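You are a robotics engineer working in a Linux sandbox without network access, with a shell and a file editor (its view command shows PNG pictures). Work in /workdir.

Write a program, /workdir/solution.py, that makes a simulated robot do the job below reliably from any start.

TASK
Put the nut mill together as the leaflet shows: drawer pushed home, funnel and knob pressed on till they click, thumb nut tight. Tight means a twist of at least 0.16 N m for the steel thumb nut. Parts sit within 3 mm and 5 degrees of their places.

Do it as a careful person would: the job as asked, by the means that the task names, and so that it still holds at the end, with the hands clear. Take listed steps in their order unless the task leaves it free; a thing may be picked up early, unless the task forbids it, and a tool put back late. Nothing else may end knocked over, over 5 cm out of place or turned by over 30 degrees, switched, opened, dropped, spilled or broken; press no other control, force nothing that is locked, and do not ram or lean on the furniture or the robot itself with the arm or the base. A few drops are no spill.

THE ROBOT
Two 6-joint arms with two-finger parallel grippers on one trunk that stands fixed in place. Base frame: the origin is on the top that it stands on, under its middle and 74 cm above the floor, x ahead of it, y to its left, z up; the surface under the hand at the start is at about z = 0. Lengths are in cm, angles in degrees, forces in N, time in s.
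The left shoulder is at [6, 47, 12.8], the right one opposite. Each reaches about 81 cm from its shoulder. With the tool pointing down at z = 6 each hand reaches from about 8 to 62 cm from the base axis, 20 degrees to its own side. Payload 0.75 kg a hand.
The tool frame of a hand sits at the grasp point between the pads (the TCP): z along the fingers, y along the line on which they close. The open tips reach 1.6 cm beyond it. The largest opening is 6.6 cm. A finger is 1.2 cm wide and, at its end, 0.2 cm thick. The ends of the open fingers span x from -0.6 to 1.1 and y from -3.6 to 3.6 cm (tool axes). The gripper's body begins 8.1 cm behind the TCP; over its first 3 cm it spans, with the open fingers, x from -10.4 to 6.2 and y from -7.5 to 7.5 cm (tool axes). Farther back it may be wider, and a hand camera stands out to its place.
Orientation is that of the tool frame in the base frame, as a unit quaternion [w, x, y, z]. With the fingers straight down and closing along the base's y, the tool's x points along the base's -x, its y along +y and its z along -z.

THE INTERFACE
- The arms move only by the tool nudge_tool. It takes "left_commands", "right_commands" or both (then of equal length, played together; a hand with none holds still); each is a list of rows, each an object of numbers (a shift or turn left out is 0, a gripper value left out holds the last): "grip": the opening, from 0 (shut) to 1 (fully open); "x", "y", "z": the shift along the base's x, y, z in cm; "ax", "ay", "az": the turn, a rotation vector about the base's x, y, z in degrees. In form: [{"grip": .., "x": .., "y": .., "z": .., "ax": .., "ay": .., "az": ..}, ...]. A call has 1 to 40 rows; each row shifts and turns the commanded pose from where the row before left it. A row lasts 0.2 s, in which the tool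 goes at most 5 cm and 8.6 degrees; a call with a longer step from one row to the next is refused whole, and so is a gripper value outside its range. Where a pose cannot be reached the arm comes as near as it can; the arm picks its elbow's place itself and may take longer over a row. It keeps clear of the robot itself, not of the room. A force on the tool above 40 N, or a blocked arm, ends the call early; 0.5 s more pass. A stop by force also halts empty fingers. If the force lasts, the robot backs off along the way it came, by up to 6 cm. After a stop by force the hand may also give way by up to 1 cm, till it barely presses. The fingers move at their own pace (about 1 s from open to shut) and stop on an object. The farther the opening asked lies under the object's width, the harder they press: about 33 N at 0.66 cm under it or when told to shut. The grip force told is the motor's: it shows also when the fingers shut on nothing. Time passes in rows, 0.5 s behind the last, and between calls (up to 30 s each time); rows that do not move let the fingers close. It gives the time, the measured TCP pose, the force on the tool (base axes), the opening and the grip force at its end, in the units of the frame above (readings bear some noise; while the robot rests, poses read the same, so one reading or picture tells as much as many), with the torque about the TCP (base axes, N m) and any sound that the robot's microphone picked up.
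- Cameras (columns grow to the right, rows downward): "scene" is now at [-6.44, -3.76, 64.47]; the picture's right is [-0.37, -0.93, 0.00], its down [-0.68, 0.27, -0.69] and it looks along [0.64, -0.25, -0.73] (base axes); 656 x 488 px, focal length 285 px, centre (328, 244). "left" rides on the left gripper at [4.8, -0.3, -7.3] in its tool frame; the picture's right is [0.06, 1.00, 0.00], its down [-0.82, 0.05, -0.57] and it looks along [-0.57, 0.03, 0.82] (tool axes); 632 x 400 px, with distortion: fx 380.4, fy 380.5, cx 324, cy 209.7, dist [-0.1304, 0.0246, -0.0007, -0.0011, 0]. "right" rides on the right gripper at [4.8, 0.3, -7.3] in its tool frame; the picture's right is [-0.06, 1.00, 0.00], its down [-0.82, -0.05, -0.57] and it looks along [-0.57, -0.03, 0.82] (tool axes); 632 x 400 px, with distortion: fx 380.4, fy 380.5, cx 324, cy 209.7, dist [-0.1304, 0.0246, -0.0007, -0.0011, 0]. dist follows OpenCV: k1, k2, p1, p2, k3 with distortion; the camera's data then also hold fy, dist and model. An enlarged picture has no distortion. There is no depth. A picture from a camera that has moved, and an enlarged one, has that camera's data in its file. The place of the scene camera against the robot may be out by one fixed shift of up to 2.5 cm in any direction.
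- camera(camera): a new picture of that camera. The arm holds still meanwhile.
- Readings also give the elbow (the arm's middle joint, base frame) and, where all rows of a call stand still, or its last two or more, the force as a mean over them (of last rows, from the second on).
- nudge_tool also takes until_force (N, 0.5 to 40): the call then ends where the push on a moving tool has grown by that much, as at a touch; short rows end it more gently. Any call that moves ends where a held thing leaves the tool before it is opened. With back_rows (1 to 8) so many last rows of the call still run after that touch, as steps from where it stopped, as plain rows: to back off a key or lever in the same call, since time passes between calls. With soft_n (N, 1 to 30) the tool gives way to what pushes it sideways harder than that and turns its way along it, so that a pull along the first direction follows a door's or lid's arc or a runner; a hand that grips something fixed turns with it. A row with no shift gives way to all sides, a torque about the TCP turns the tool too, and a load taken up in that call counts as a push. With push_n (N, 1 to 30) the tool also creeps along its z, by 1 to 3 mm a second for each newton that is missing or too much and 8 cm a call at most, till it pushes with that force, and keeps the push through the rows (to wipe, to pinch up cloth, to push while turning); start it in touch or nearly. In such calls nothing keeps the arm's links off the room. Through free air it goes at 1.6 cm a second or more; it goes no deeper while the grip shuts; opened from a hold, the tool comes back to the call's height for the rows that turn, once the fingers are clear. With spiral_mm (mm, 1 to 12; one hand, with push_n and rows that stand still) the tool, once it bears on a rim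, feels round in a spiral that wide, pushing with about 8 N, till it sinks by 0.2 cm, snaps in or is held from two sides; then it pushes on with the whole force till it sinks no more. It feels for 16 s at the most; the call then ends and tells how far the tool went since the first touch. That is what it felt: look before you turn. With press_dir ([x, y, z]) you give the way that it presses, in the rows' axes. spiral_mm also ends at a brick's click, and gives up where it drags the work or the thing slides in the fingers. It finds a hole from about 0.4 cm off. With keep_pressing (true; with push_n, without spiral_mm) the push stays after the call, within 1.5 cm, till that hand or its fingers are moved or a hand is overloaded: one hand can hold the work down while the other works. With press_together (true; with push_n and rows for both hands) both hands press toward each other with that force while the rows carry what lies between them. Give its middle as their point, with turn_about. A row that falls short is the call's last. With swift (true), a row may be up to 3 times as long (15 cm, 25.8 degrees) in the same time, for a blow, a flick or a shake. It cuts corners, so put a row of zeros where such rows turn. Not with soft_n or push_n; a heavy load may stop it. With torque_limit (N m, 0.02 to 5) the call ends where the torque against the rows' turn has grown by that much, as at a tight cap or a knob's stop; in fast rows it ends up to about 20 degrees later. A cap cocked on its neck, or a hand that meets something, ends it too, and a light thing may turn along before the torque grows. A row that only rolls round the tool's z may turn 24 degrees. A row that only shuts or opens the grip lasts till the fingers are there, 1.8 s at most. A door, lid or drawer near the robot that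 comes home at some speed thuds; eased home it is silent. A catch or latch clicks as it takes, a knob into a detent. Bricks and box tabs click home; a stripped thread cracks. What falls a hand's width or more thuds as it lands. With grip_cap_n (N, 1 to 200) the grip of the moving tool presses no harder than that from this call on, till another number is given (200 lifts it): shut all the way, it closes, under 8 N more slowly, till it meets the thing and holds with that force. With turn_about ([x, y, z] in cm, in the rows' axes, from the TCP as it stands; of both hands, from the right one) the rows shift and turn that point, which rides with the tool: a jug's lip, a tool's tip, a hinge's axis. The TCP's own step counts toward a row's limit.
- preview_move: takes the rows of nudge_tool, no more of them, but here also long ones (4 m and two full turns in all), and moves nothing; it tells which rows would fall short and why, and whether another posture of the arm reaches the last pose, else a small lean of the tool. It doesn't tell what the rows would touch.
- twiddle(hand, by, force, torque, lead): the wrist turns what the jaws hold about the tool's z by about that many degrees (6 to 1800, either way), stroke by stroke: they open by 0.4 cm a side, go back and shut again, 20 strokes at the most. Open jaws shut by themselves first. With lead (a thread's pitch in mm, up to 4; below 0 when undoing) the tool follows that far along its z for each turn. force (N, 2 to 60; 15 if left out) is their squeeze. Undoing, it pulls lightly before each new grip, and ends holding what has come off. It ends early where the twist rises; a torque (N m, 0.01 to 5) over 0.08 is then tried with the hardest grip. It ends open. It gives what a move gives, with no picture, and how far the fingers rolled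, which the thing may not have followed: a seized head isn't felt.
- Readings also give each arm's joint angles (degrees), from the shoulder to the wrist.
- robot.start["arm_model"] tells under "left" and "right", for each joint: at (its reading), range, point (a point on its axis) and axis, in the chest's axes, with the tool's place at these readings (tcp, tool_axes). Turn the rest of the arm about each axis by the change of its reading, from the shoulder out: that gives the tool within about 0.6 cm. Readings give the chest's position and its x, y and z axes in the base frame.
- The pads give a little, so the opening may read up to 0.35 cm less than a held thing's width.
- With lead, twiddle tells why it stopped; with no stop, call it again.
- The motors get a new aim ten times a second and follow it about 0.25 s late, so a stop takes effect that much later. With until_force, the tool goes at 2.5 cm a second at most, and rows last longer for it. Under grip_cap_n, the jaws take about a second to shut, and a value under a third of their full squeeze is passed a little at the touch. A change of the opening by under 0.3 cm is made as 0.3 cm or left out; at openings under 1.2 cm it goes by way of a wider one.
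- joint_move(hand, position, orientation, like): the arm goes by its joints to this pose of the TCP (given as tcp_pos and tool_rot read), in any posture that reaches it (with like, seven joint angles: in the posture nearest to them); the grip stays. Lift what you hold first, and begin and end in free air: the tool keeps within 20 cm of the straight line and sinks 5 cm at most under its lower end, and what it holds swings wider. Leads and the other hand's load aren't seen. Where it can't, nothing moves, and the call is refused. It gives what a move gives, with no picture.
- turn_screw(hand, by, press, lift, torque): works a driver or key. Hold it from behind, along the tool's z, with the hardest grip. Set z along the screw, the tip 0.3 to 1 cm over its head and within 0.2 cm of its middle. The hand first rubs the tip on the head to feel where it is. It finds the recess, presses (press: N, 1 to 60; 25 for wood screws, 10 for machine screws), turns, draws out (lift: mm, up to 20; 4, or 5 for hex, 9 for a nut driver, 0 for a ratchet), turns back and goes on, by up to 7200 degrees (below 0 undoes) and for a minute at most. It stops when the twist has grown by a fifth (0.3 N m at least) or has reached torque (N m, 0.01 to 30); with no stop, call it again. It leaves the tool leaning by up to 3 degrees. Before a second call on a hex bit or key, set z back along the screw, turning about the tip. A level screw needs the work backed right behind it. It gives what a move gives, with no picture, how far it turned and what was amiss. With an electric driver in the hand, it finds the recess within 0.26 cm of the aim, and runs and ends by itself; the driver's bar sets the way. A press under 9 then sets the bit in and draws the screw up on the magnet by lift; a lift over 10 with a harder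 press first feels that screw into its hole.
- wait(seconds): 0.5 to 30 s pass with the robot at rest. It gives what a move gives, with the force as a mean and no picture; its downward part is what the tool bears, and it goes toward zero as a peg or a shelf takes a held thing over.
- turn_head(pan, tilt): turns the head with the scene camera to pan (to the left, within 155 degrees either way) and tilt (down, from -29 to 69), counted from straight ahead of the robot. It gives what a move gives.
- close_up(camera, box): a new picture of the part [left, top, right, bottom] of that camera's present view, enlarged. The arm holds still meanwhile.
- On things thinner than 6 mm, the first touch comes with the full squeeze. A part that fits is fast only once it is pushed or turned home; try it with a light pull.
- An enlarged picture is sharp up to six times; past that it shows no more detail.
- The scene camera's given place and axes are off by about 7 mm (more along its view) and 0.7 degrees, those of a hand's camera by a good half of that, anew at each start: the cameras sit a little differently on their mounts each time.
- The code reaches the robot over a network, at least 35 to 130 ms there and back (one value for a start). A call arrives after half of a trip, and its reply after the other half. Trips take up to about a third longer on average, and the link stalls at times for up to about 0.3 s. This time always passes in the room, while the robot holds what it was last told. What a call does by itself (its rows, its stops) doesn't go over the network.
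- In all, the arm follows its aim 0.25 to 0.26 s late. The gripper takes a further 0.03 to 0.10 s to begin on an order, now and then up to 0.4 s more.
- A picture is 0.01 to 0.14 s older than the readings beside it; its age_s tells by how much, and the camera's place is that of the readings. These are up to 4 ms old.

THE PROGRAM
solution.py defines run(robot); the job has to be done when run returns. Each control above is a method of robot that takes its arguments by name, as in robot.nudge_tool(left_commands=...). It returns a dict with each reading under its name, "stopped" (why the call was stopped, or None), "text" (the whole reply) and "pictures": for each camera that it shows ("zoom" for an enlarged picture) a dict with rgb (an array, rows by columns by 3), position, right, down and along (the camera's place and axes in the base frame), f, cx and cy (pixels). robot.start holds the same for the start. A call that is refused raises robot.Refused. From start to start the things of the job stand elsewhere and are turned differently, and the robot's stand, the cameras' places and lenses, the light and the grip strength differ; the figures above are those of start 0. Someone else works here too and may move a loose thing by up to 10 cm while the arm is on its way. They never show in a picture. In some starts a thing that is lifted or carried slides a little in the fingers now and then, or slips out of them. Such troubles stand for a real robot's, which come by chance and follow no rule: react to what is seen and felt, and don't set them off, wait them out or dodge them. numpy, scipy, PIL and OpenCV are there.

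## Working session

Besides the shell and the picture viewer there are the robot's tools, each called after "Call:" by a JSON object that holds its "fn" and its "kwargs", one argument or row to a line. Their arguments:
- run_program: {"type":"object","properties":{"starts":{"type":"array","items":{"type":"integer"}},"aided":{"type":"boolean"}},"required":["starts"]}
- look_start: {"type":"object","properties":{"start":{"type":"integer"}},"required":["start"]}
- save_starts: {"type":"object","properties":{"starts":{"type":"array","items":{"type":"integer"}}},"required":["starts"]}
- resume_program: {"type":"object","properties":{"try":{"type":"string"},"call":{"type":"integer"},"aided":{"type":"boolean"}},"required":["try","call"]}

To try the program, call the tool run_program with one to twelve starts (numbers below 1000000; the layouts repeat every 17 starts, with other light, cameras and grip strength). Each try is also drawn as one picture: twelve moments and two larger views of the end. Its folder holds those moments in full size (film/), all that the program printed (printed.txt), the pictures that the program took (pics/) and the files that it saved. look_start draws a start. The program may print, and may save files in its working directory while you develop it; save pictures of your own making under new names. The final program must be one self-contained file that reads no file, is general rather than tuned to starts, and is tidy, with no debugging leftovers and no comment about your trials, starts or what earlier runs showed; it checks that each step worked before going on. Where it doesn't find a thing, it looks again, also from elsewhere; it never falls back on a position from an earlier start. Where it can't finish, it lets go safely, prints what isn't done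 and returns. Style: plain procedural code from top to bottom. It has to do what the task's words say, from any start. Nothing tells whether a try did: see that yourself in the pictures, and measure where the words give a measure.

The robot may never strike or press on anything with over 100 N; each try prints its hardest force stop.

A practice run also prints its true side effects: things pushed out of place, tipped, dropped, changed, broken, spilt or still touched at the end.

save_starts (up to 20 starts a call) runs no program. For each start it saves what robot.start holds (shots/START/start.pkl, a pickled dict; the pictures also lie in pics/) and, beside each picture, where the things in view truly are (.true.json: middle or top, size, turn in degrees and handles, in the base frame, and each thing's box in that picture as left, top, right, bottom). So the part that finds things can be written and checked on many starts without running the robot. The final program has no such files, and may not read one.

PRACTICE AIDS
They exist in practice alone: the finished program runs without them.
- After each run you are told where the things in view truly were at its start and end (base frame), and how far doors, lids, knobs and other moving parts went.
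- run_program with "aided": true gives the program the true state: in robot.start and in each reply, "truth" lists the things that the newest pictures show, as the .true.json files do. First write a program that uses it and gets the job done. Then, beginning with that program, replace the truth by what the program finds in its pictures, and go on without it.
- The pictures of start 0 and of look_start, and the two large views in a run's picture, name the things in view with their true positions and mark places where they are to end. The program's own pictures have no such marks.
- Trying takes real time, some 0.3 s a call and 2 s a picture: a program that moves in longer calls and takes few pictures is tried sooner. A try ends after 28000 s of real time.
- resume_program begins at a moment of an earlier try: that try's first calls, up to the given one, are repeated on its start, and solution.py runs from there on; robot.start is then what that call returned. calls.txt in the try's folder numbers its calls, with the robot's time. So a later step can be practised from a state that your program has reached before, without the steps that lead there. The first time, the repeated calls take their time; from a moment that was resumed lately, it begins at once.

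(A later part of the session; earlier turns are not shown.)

Call:
{"fn": "run_program", "kwargs": {
  "starts": [60,61,62,63,64,65,66,67,68,69,70,71],
  "aided": true
}}

```text
start 60: the program ran to its end; ended at 1334 s after 790 calls; force stops 0; side effects: none; picture: runs/041_start60/film.png
truly, at the start (base frame, cm): red mill body middle [34.4, -21.2, 9.2], turned -99.0 degrees; wooden mill drawer middle [28.5, 0.4, 2.3], turned 46.0 degrees; toothed ring middle [44.7, -5.1, 1.5], turned -103.0 degrees; brass bush middle [15.6, -13.6, 0.5], turned -22.0 degrees; grinding cone middle [41.1, 10.5, 4.3], turned -83.0 degrees; iron crank middle [29.8, -37.3, 1.1], turned -9.0 degrees; black washer middle [19.6, -12.5, 0.4], turned -86.0 degrees; cream feed funnel middle [43.0, -39.7, 3.2], turned 92.0 degrees; wooden crank knob middle [18.1, -32.8, 1.6], turned -126.0 degrees; steel thumb nut middle [18.2, -26.6, 0.8], turned -147.0 degrees; green hopper lid middle [29.5, 18.0, 1.6], turned 90.0 degrees; leaflet middle [61.6, -23.3, 13.3], turned -89.0 degrees; hopper middle [44.5, 28.0, 3.9], turned 90.0 degrees; green portion slide middle [29.5, 30.3, 1.6], turned 0.0 degrees; steel spout middle [38.7, 37.7, 2.0], turned 90.0 degrees
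truly, at the end (base frame, cm): red mill body middle [34.5, -21.2, 9.2], turned -99.0 degrees; wooden mill drawer middle [36.4, -21.6, 3.7], turned -99.0 degrees; toothed ring middle [38.3, -21.8, 9.0], turned -99.0 degrees; grinding cone middle [38.3, -21.8, 12.0], turned -103.0 degrees; iron crank middle [37.4, -25.8, 15.8], turned -103.0 degrees; black washer middle [38.4, -21.8, 16.8], turned -125.0 degrees; cream feed funnel middle [38.3, -21.8, 10.7], turned -139.0 degrees; wooden crank knob middle [22.5, -29.7, 1.6], turned 171.0 degrees; steel thumb nut middle [38.3, -21.8, 18.0], turned -175.0 degrees; long sleeve middle [46.0, 41.5, 5.6], turned 90.0 degrees; filler base middle [27.5, 50.5, 8.7], turned -90.0 degrees; steel spout middle [38.7, 37.7, 2.0], turned 90.0 degrees; long sleeve middle [46.0, 59.5, 5.6], turned 90.0 degrees; green portion slide middle [29.5, 30.3, 1.6], turned 0.0 degrees; peg board middle [46.0, 50.5, 1.5], turned -90.0 degrees; hopper middle [44.5, 28.0, 3.9], turned 90.0 degrees

start 61: the program ran to its end; ended at 2495 s after 1374 calls; force stops 0; side effects: none; picture: runs/041_start61/film.png
truly, at the start (base frame, cm): red mill body middle [31.4, -18.1, 9.2], turned -91.0 degrees; wooden mill drawer middle [21.8, 6.5, 2.3], turned -27.0 degrees; toothed ring middle [42.6, 14.2, 1.5], turned 177.0 degrees; grinding cone middle [37.3, -5.0, 4.3], turned 0.0 degrees; iron crank middle [46.8, -47.4, 1.1], turned -71.0 degrees; black washer middle [21.7, -50.0, 0.4], turned 48.0 degrees; cream feed funnel middle [44.7, -33.3, 3.2], turned 90.0 degrees; wooden crank knob middle [27.5, -43.2, 1.6], turned 78.0 degrees; steel thumb nut middle [33.1, -34.7, 0.8], turned -26.0 degrees; long sleeve middle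 [46.0, 46.5, 5.6], turned 90.0 degrees; steel spout middle [38.7, 42.7, 2.0], turned 90.0 degrees; hopper middle [44.5, 33.0, 3.9], turned 90.0 degrees; peg board middle [46.0, 55.5, 1.5], turned -90.0 degrees; green portion slide middle [29.5, 35.3, 1.6], turned 0.0 degrees; long sleeve middle [46.0, 64.5, 5.6], turned 90.0 degrees; filler base middle [27.5, 55.5, 8.7], turned -90.0 degrees
truly, at the end (base frame, cm): red mill body middle [31.4, -18.1, 9.2], turned -91.0 degrees; wooden mill drawer middle [33.3, -18.1, 3.7], turned -91.0 degrees; toothed ring middle [35.3, -18.2, 9.0], turned 88.0 degrees; brass bush middle [35.3, -18.2, 7.2], turned -32.0 degrees; grinding cone middle [35.3, -18.2, 12.0], turned 0.0 degrees; iron crank middle [35.2, -22.3, 15.8], turned -90.0 degrees; black washer middle [35.3, -18.2, 16.8], turned 46.0 degrees; cream feed funnel middle [35.3, -18.2, 10.7], turned 134.0 degrees; wooden crank knob middle [27.5, -43.2, 1.6], turned 78.0 degrees; steel thumb nut middle [11.4, -8.9, 0.8], turned -135.0 degrees; long sleeve middle [46.0, 46.5, 5.6], turned 90.0 degrees; steel spout middle [38.7, 42.7, 2.0], turned 90.0 degrees; filler base middle [27.5, 55.5, 8.7], turned -90.0 degrees; green portion slide middle [29.5, 35.3, 1.6], turned 0.0 degrees; hopper middle [44.5, 33.0, 3.9], turned 90.0 degrees; long sleeve middle [46.0, 64.5, 5.6], turned 90.0 degrees

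start 62: the program ran to its end; ended at 2281 s after 970 calls; force stops 0; side effects: none; picture: runs/041_start62/film.png
truly, at the start (base frame, cm): red mill body middle [31.3, -10.2, 9.2], turned -77.0 degrees; wooden mill drawer middle [20.3, 9.6, 2.3], turned -99.0 degrees; toothed ring middle [46.9, 9.3, 1.5], turned -10.0 degrees; brass bush middle [47.0, -10.2, 0.5], turned -85.0 degrees; grinding cone middle [39.4, 9.3, 4.3], turned 45.0 degrees; iron crank middle [29.1, -31.7, 1.1], turned 28.0 degrees; black washer middle [25.1, -40.5, 0.4], turned -119.0 degrees; cream feed funnel middle [44.4, -31.0, 3.2], turned 91.0 degrees; wooden crank knob middle [18.5, -29.9, 1.6], turned -22.0 degrees; steel thumb nut middle [44.5, -42.3, 0.8], turned -38.0 degrees; green hopper lid middle [29.5, 23.0, 1.6], turned 90.0 degrees; hopper middle [44.5, 33.0, 3.9], turned 90.0 degrees; leaflet middle [61.9, -17.0, 13.3], turned -90.0 degrees; green portion slide middle [29.5, 35.3, 1.6], turned 0.0 degrees; steel spout middle [38.7, 42.7, 2.0], turned 90.0 degrees
truly, at the end (base frame, cm): red mill body middle [31.3, -10.2, 9.2], turned -77.0 degrees; wooden mill drawer middle [33.2, -9.6, 3.7], turned -77.0 degrees; toothed ring middle [46.9, 9.3, 1.5], turned -10.0 degrees; brass bush middle [51.0, -31.4, 0.7], turned -91.0 degrees; grinding cone middle [39.3, 9.4, 4.3], turned 44.0 degrees; iron crank middle [29.1, -31.7, 1.1], turned 28.0 degrees; black washer middle [25.1, -40.5, 0.4], turned -119.0 degrees; cream feed funnel middle [44.3, -31.0, 3.2], turned 91.0 degrees; wooden crank knob middle [18.5, -29.9, 1.6], turned -22.0 degrees; steel thumb nut middle [44.5, -42.3, 0.8], turned -38.0 degrees; long sleeve middle [46.0, 46.5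, 5.6], turned 90.0 degrees; steel spout middle [38.7, 42.7, 2.0], turned 90.0 degrees; filler base middle [27.5, 55.5, 8.7], turned -90.0 degrees; green portion slide middle [29.5, 35.3, 1.6], turned 0.0 degrees; hopper middle [44.5, 33.0, 3.9], turned 90.0 degrees; peg board middle [46.0, 55.5, 1.5], turned -90.0 degrees

start 63: the program ran to its end; ended at 1487 s after 866 calls; force stops 0; side effects: none; picture: runs/041_start63/film.png
truly, at the start (base frame, cm): red mill body middle [33.2, -18.0, 9.2], turned -89.0 degrees; wooden mill drawer middle [21.2, 2.2, 2.3], turned -173.0 degrees; toothed ring middle [43.7, -3.0, 1.5], turned -95.0 degrees; brass bush middle [37.6, 11.1, 0.5], turned 137.0 degrees; grinding cone middle [43.9, 18.0, 4.3], turned 19.0 degrees; iron crank middle [47.7, -46.6, 1.1], turned -175.0 degrees; black washer middle [48.4, -12.9, 0.4], turned -110.0 degrees; cream feed funnel middle [42.0, -35.8, 3.2], turned 82.0 degrees; wooden crank knob middle [48.1, -22.0, 1.6], turned -130.0 degrees; steel thumb nut middle [14.0, -35.0, 0.8], turned 77.0 degrees; green hopper lid middle [29.5, 23.0, 1.6], turned 90.0 degrees; hopper middle [44.5, 33.0, 3.9], turned 90.0 degrees; leaflet middle [61.9, -17.0, 13.3], turned -90.0 degrees; green portion slide middle [29.5, 35.3, 1.6], turned 0.0 degrees; steel spout middle [38.7, 42.7, 2.0], turned 90.0 degrees
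truly, at the end (base frame, cm): red mill body middle [33.2, -18.0, 9.2], turned -89.0 degrees; wooden mill drawer middle [35.1, -18.1, 3.7], turned -89.0 degrees; toothed ring middle [37.0, -18.0, 9.0], turned 91.0 degrees; grinding cone middle [37.1, -18.0, 12.0], turned -89.0 degrees; iron crank middle [37.2, -22.1, 15.8], turned -89.0 degrees; black washer middle [37.1, -18.0, 16.8], turned -76.0 degrees; cream feed funnel middle [37.1, -18.0, 10.7], turned 75.0 degrees; wooden crank knob middle [37.3, -26.6, 16.9], turned -18.0 degrees; steel thumb nut middle [37.1, -18.0, 18.0], turned 14.0 degrees; long sleeve middle [46.0, 46.5, 5.6], turned 90.0 degrees; steel spout middle [38.7, 42.7, 2.0], turned 90.0 degrees; filler base middle [27.5, 55.5, 8.7], turned -90.0 degrees; green portion slide middle [29.5, 35.3, 1.6], turned 0.0 degrees; hopper middle [44.5, 33.0, 3.9], turned 90.0 degrees; long sleeve middle [46.0, 64.5, 5.6], turned 90.0 degrees; peg board middle [46.0, 55.5, 1.5], turned -90.0 degrees

start 64: the program ran to its end; ended at 1316 s after 749 calls; force stops 0; side effects: none; picture: runs/041_start64/film.png
truly, at the start (base frame, cm): red mill body middle [32.1, -17.0, 9.2], turned -90.0 degrees; wooden mill drawer middle [31.1, -1.7, 2.3], turned -84.0 degrees; toothed ring middle [44.0, -3.6, 1.5], turned -84.0 degrees; brass bush middle [18.6, 3.1, 0.5], turned -56.0 degrees; grinding cone middle [25.5, 9.3, 4.3], turned -131.0 degrees; iron crank middle [26.0, -36.7, 1.1], turned 138.0 degrees; black washer middle [13.3, -10.0, 0.4], turned -127.0 degrees; cream feed funnel middle [42.1, -35.1, 3.2], turned 2.0 degrees; wooden crank knob middle [7.0, -20.0, 1.6], turned 151.0 degrees; steel thumb nut middle [47.3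, -21.8, 0.8], turned 125.0 degrees; green hopper lid middle [29.5, 23.0, 1.6], turned 90.0 degrees; leaflet middle [61.8, -18.6, 13.3], turned -91.0 degrees; hopper middle [44.5, 33.0, 3.9], turned 90.0 degrees; green portion slide middle [29.5, 35.3, 1.6], turned 0.0 degrees
truly, at the end (base frame, cm): red mill body middle [32.1, -17.0, 9.2], turned -90.0 degrees; wooden mill drawer middle [34.1, -16.9, 3.7], turned -90.0 degrees; toothed ring middle [36.0, -17.0, 9.0], turned -90.0 degrees; grinding cone middle [36.0, -17.0, 12.0], turned -172.0 degrees; iron crank middle [26.4, -36.9, 1.3], turned 127.0 degrees; black washer middle [13.3, -10.0, 0.4], turned -127.0 degrees; cream feed funnel middle [36.0, -17.0, 10.7], turned -52.0 degrees; wooden crank knob middle [7.0, -20.0, 1.6], turned 151.0 degrees; steel thumb nut middle [49.1, -27.9, 0.8], turned 132.0 degrees; long sleeve middle [46.0, 46.5, 5.6], turned 90.0 degrees; steel spout middle [38.7, 42.7, 2.0], turned 90.0 degrees; filler base middle [27.5, 55.5, 8.7], turned -90.0 degrees; green portion slide middle [29.5, 35.3, 1.6], turned 0.0 degrees; hopper middle [44.5, 33.0, 3.9], turned 90.0 degrees; long sleeve middle [46.0, 64.5, 5.6], turned 90.0 degrees; peg board middle [46.0, 55.5, 1.5], turned -90.0 degrees
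 + 40)]
                                                             ~~~~~~^^^^^^
KeyError: 'crank'

start 65: the program ran to its end; ended at 923 s after 490 calls; force stops 0; side effects: none; picture: runs/041_start65/film.png
truly, at the start (base frame, cm): red mill body middle [32.9, -17.8, 9.2], turned -88.0 degrees; wooden mill drawer middle [18.2, 1.3, 2.3], turned -115.0 degrees; toothed ring middle [45.5, 4.0, 1.5], turned -32.0 degrees; brass bush middle [47.4, -11.8, 0.5], turned 103.0 degrees; grinding cone middle [41.2, 12.0, 4.3], turned -20.0 degrees; iron crank middle [11.9, -17.3, 1.1], turned -76.0 degrees; black washer middle [47.9, -17.6, 0.4], turned 35.0 degrees; cream feed funnel middle [38.6, -39.1, 3.2], turned 100.0 degrees; wooden crank knob middle [23.5, -51.2, 1.6], turned 80.0 degrees; steel thumb nut middle [28.0, -37.2, 0.8], turned -135.0 degrees; green hopper lid middle [29.5, 23.0, 1.6], turned 90.0 degrees; hopper middle [44.5, 33.0, 3.9], turned 90.0 degrees; leaflet middle [61.9, -17.0, 13.3], turned -90.0 degrees; green portion slide middle [29.5, 35.3, 1.6], turned 0.0 degrees; steel spout middle [38.7, 42.7, 2.0], turned 90.0 degrees
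truly, at the end (base frame, cm): red mill body middle [32.9, -17.8, 9.2], turned -88.0 degrees; wooden mill drawer middle [34.9, -17.6, 3.7], turned -88.0 degrees; toothed ring middle [45.5, 4.0, 1.5], turned -32.0 degrees; brass bush middle [43.5, -14.8, 1.9], turned 86.0 degrees; grinding cone middle [41.2, 12.0, 4.3], turned -20.0 degrees; iron crank middle [32.8, 3.0, 1.1], turned 120.0 degrees; black washer middle [15.0, -8.8, 0.4], turned 154.0 degrees; cream feed funnel middle [38.6, -39.1, 3.2], turned 100.0 degrees; wooden crank knob middle [23.5, -51.2, 1.6], turned 80.0 degrees; steel thumb nut middle [28.0, -37.2, 0.8], turned -135.0 degrees; long sleeve middle [46.0, 46.5, 5.6], turned 90.0 degrees; steel spout middle [38.7, 42.7, 2.0], turned 90.0 degrees; filler base middle [27.5, 55.5, 8.7], turned -90.0 degrees; green portion slide middle [29.5, 35.3, 1.6], turned 0.0 degrees; hopper middle [44.5, 33.0, 3.9], turned 90.0 degrees; long sleeve middle [46.0, 64.5, 5.6], turned 90.0 degrees

start 66: the program ran to its end; ended at 3203 s after 1638 calls; force stops 0; side effects: none; picture: runs/041_start66/film.png
truly, at the start (base frame, cm): red mill body middle [29.7, -17.0, 9.2], turned -90.0 degrees; wooden mill drawer middle [25.1, 1.7, 2.3], turned -118.0 degrees; toothed ring middle [45.7, -5.2, 1.5], turned 92.0 degrees; brass bush middle [41.3, 19.7, 0.5], turned -163.0 degrees; grinding cone middle [38.0, 11.8, 4.3], turned 161.0 degrees; iron crank middle [28.7, -36.7, 1.1], turned 79.0 degrees; black washer middle [46.4, -14.5, 0.4], turned -157.0 degrees; cream feed funnel middle [43.8, -33.1, 3.2], turned 94.0 degrees; wooden crank knob middle [11.4, -27.7, 1.6], turned -52.0 degrees; steel thumb nut middle [37.1, -45.1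, 0.8], turned 131.0 degrees; leaflet middle [62.1, -20.6, 13.3], turned -90.0 degrees; green hopper lid middle [29.5, 23.0, 1.6], turned 90.0 degrees; hopper middle [44.5, 33.0, 3.9], turned 90.0 degrees; green portion slide middle [29.5, 35.3, 1.6], turned 0.0 degrees
truly, at the end (base frame, cm): red mill body middle [29.7, -17.0, 9.2], turned -90.0 degrees; wooden mill drawer middle [31.6, -17.0, 3.7], turned -90.0 degrees; toothed ring middle [33.5, -17.0, 9.0], turned 91.0 degrees; grinding cone middle [33.5, -17.0, 12.0], turned -1.0 degrees; iron crank middle [33.5, -21.1, 15.8], turned -91.0 degrees; black washer middle [33.5, -17.0, 16.8], turned -165.0 degrees; cream feed funnel middle [33.6, -17.0, 10.7], turned 99.0 degrees; wooden crank knob middle [11.4, -27.7, 1.6], turned -52.0 degrees; steel thumb nut middle [14.6, -2.9, 0.8], turned -45.0 degrees; long sleeve middle [46.0, 46.5, 5.6], turned 90.0 degrees; steel spout middle [38.7, 42.7, 2.0], turned 90.0 degrees; filler base middle [27.5, 55.5, 8.7], turned -90.0 degrees; green portion slide middle [29.5, 35.3, 1.6], turned 0.0 degrees; hopper middle [44.5, 33.0, 3.9], turned 90.0 degrees; peg board middle [46.0, 55.5, 1.5], turned -90.0 degrees; leaflet middle [61.9, 55.5, 13.3], turned -90.0 degrees

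start 67: the program ran to its end; ended at 598 s after 252 calls; force stops 0; side effects: none; picture: runs/041_start67/film.png
truly, at the start (base frame, cm): red mill body middle [31.6, -17.6, 9.2], turned -87.0 degrees; wooden mill drawer middle [21.4, 6.3, 2.3], turned 69.0 degrees; toothed ring middle [33.9, 5.2, 1.5], turned -91.0 degrees; brass bush middle [41.6, 10.0, 0.5], turned 83.0 degrees; grinding cone middle [43.7, -3.5, 4.3], turned 22.0 degrees; iron crank middle [2.3, -28.6, 1.1], turned 113.0 degrees; black washer middle [21.0, -32.7, 0.4], turned 153.0 degrees; cream feed funnel middle [40.0, -39.7, 3.2], turned 159.0 degrees; wooden crank knob middle [24.7, -45.5, 1.6], turned 141.0 degrees; steel thumb nut middle [47.1, -17.5, 0.8], turned 4.0 degrees; long sleeve middle [46.0, 46.5, 5.6], turned 90.0 degrees; steel spout middle [38.7, 42.7, 2.0], turned 90.0 degrees; hopper middle [44.5, 33.0, 3.9], turned 90.0 degrees; long sleeve middle [46.0, 64.5, 5.6], turned 90.0 degrees; peg board middle [46.0, 55.5, 1.5], turned -90.0 degrees; green portion slide middle [29.5, 35.3, 1.6], turned 0.0 degrees
truly, at the end (base frame, cm): red mill body middle [31.6, -17.6, 9.2], turned -87.0 degrees; wooden mill drawer middle [21.4, 6.3, 2.3], turned 69.0 degrees; toothed ring middle [33.9, 5.2, 1.5], turned -91.0 degrees; brass bush middle [41.6, 10.0, 0.5], turned 83.0 degrees; grinding cone middle [43.7, -3.5, 4.3], turned 22.0 degrees; iron crank middle [2.3, -28.6, 1.1], turned 113.0 degrees; black washer middle [21.0, -32.7, 0.4], turned 153.0 degrees; cream feed funnel middle [40.0, -39.7, 3.2], turned 159.0 degrees; wooden crank knob middle [24.7, -45.5, 1.6], turned 141.0 degrees; steel thumb nut middle [47.1, -17.5, 0.8], turned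 4.0 degrees; long sleeve middle [46.0, 46.5, 5.6], turned 90.0 degrees; steel spout middle [38.7, 42.7, 2.0], turned 90.0 degrees; green portion slide middle [29.5, 35.3, 1.6], turned 0.0 degrees; hopper middle [44.5, 33.0, 3.9], turned 90.0 degrees; filler base middle [27.5, 55.5, 8.7], turned -90.0 degrees; green hopper lid middle [29.5, 23.0, 1.6], turned 90.0 degrees
t32).reshape(len(spots), -1, 2)
ValueError: cannot reshape array of size 0 into shape (0,newaxis,2)

start 68: the program ran to its end; ended at 1455 s after 819 calls; force stops 0; side effects: none; picture: runs/041_start68/film.png
truly, at the start (base frame, cm): red mill body middle [33.6, -17.5, 9.2], turned -94.0 degrees; wooden mill drawer middle [28.9, 3.2, 2.3], turned -100.0 degrees; toothed ring middle [47.5, 10.5, 1.5], turned -2.0 degrees; brass bush middle [32.3, 13.6, 0.5], turned -131.0 degrees; grinding cone middle [37.2, 14.9, 4.3], turned -84.0 degrees; iron crank middle [25.3, -36.6, 1.1], turned -56.0 degrees; black washer middle [43.5, -4.6, 0.4], turned -29.0 degrees; cream feed funnel middle [40.2, -34.2, 3.2], turned 100.0 degrees; wooden crank knob middle [39.2, -48.6, 1.6], turned 163.0 degrees; steel thumb nut middle [19.1, -26.2, 0.8], turned -89.0 degrees; green hopper lid middle [29.5, 23.0, 1.6], turned 90.0 degrees; leaflet middle [61.5, -15.8, 13.3], turned -89.0 degrees; hopper middle [44.5, 33.0, 3.9], turned 90.0 degrees; green portion slide middle [29.5, 35.3, 1.6], turned 0.0 degrees
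truly, at the end (base frame, cm): red mill body middle [33.6, -17.5, 9.2], turned -94.0 degrees; wooden mill drawer middle [35.5, -17.8, 3.7], turned -94.0 degrees; toothed ring middle [37.5, -17.8, 9.0], turned -94.0 degrees; grinding cone middle [37.5, -17.8, 12.0], turned 164.0 degrees; iron crank middle [36.4, -21.8, 15.8], turned -107.0 degrees; black washer middle [37.6, -17.8, 16.8], turned -21.0 degrees; cream feed funnel middle [37.5, -17.8, 10.7], turned 97.0 degrees; wooden crank knob middle [50.6, -26.9, 1.6], turned 29.0 degrees; steel thumb nut middle [37.5, -17.8, 18.0], turned 158.0 degrees; long sleeve middle [46.0, 46.5, 5.6], turned 90.0 degrees; steel spout middle [38.7, 42.7, 2.0], turned 90.0 degrees; filler base middle [27.5, 55.5, 8.7], turned -90.0 degrees; green portion slide middle [29.5, 35.3, 1.6], turned 0.0 degrees; hopper middle [44.5, 33.0, 3.9], turned 90.0 degrees; peg board middle [46.0, 55.5, 1.5], turned -90.0 degrees; leaflet middle [61.8, 55.5, 13.3], turned -90.0 degrees

start 69: the program ran to its end; ended at 1715 s after 998 calls; force stops 0; side effects: none; picture: runs/041_start69/film.png
truly, at the start (base frame, cm): red mill body middle [32.1, -17.0, 9.2], turned -90.0 degrees; wooden mill drawer middle [18.5, 2.3, 2.3], turned -122.0 degrees; toothed ring middle [49.3, 12.0, 1.5], turned 171.0 degrees; brass bush middle [39.4, 0.1, 0.5], turned 114.0 degrees; grinding cone middle [14.8, -10.9, 4.3], turned 179.0 degrees; iron crank middle [46.9, -15.4, 1.1], turned 89.0 degrees; black washer middle [4.2, -32.4, 0.4], turned 139.0 degrees; cream feed funnel middle [36.5, -33.2, 3.2], turned 90.0 degrees; wooden crank knob middle [33.3, -48.2, 1.6], turned -88.0 degrees; steel thumb nut middle [11.8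, -16.8, 0.8], turned 129.0 degrees; long sleeve middle [46.0, 46.5, 5.6], turned 90.0 degrees; steel spout middle [38.7, 42.7, 2.0], turned 90.0 degrees; hopper middle [44.5, 33.0, 3.9], turned 90.0 degrees; peg board middle [46.0, 55.5, 1.5], turned -90.0 degrees; green portion slide middle [29.5, 35.3, 1.6], turned 0.0 degrees; long sleeve middle [46.0, 64.5, 5.6], turned 90.0 degrees
truly, at the end (base frame, cm): red mill body middle [32.1, -17.0, 9.2], turned -90.0 degrees; wooden mill drawer middle [34.1, -17.0, 3.7], turned -90.0 degrees; toothed ring middle [36.0, -17.0, 9.0], turned 90.0 degrees; brass bush middle [36.0, -17.0, 7.2], turned 25.0 degrees; grinding cone middle [36.0, -17.0, 12.0], turned 179.0 degrees; iron crank middle [35.9, -21.1, 15.8], turned -91.0 degrees; black washer middle [36.1, -17.0, 16.8], turned 111.0 degrees; cream feed funnel middle [36.0, -17.0, 10.7], turned 89.0 degrees; wooden crank knob middle [35.9, -25.6, 16.9], turned 39.0 degrees; steel thumb nut middle [36.0, -17.0, 18.0], turned 68.0 degrees; long sleeve middle [46.0, 46.5, 5.6], turned 90.0 degrees; steel spout middle [38.7, 42.7, 2.0], turned 90.0 degrees; filler base middle [27.5, 55.5, 8.7], turned -90.0 degrees; green portion slide middle [29.5, 35.3, 1.6], turned 0.0 degrees; hopper middle [44.5, 33.0, 3.9], turned 90.0 degrees; long sleeve middle [46.0, 64.5, 5.6], turned 90.0 degrees

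start 70: the program ran to its end; ended at 1309 s after 781 calls; force stops 0; side effects: none; picture: runs/041_start70/film.png
truly, at the start (base frame, cm): red mill body middle [32.1, -16.2, 9.2], turned -93.0 degrees; wooden mill drawer middle [15.1, 4.4, 2.3], turned 177.0 degrees; toothed ring middle [38.3, 11.2, 1.5], turned 21.0 degrees; brass bush middle [46.4, -11.1, 0.5], turned 135.0 degrees; grinding cone middle [46.0, 16.8, 4.3], turned 15.0 degrees; iron crank middle [21.3, -34.1, 1.1], turned 97.0 degrees; black washer middle [35.8, -0.2, 0.4], turned -89.0 degrees; cream feed funnel middle [42.8, -37.7, 3.2], turned -164.0 degrees; wooden crank knob middle [11.5, -15.2, 1.6], turned 119.0 degrees; steel thumb nut middle [33.7, -49.4, 0.8], turned -30.0 degrees; green hopper lid middle [29.5, 23.0, 1.6], turned 90.0 degrees; leaflet middle [61.4, -20.8, 13.3], turned -90.0 degrees; hopper middle [44.5, 33.0, 3.9], turned 90.0 degrees; green portion slide middle [29.5, 35.3, 1.6], turned 0.0 degrees; steel spout middle [38.7, 42.7, 2.0], turned 90.0 degrees; long sleeve middle [46.0, 46.5, 5.6], turned 90.0 degrees
truly, at the end (base frame, cm): red mill body middle [32.1, -16.2, 9.2], turned -93.0 degrees; wooden mill drawer middle [34.1, -16.3, 3.7], turned -93.0 degrees; toothed ring middle [36.0, -16.4, 9.0], turned -92.0 degrees; brass bush middle [36.0, -16.4, 7.2], turned 158.0 degrees; grinding cone middle [36.0, -16.4, 12.0], turned -92.0 degrees; iron crank middle [35.9, -20.5, 15.8], turned -93.0 degrees; black washer middle [36.1, -16.4, 16.8], turned 179.0 degrees; cream feed funnel middle [36.0, -16.4, 10.7], turned -154.0 degrees; wooden crank knob middle [35.7, -25.0, 16.9], turned 107.0 degrees; steel thumb nut middle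 [36.0, -16.4, 18.0], turned 28.0 degrees; long sleeve middle [46.0, 46.5, 5.6], turned 90.0 degrees; steel spout middle [38.7, 42.7, 2.0], turned 90.0 degrees; green portion slide middle [29.5, 35.3, 1.6], turned 0.0 degrees; hopper middle [44.5, 33.0, 3.9], turned 90.0 degrees; filler base middle [27.5, 55.5, 8.7], turned -90.0 degrees; green hopper lid middle [29.5, 23.0, 1.6], turned 90.0 degrees

start 71: the program ran to its end; ended at 1293 s after 784 calls; force stops 0; side effects: none; picture: runs/041_start71/film.png
truly, at the start (base frame, cm): red mill body middle [31.7, -15.1, 9.2], turned -78.0 degrees; wooden mill drawer middle [21.6, 5.3, 2.3], turned 49.0 degrees; toothed ring middle [36.8, 1.3, 1.5], turned -167.0 degrees; brass bush middle [40.7, 8.7, 0.5], turned -11.0 degrees; grinding cone middle [35.5, 11.0, 4.3], turned 12.0 degrees; iron crank middle [22.4, -32.4, 1.1], turned 95.0 degrees; black washer middle [14.4, -35.4, 0.4], turned -5.0 degrees; cream feed funnel middle [37.5, -37.5, 3.2], turned -7.0 degrees; wooden crank knob middle [24.2, -41.9, 1.6], turned 138.0 degrees; steel thumb nut middle [12.5, -22.4, 0.8], turned -167.0 degrees; long sleeve middle [46.0, 46.5, 5.6], turned 90.0 degrees; steel spout middle [38.7, 42.7, 2.0], turned 90.0 degrees; hopper middle [44.5, 33.0, 3.9], turned 90.0 degrees; long sleeve middle [46.0, 64.5, 5.6], turned 90.0 degrees; peg board middle [46.0, 55.5, 1.5], turned -90.0 degrees; green portion slide middle [29.5, 35.3, 1.6], turned 0.0 degrees
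truly, at the end (base frame, cm): red mill body middle [31.7, -15.1, 9.2], turned -78.0 degrees; wooden mill drawer middle [33.7, -14.7, 3.7], turned -78.0 degrees; toothed ring middle [35.5, -14.2, 9.0], turned -78.0 degrees; brass bush middle [35.6, -14.3, 7.2], turned -15.0 degrees; grinding cone middle [35.6, -14.2, 12.0], turned -78.0 degrees; iron crank middle [36.5, -18.3, 15.8], turned -78.0 degrees; black washer middle [35.6, -14.2, 16.8], turned 9.0 degrees; cream feed funnel middle [35.5, -14.2, 10.7], turned 77.0 degrees; wooden crank knob middle [37.4, -22.7, 16.9], turned 160.0 degrees; steel thumb nut middle [35.5, -14.2, 18.0], turned 101.0 degrees; long sleeve middle [46.0, 46.5, 5.6], turned 90.0 degrees; steel spout middle [38.7, 42.7, 2.0], turned 90.0 degrees; filler base middle [27.5, 55.5, 8.7], turned -90.0 degrees; green portion slide middle [29.5, 35.3, 1.6], turned 0.0 degrees; hopper middle [44.5, 33.0, 3.9], turned 90.0 degrees; long sleeve middle [46.0, 64.5, 5.6], turned 90.0 degrees
```

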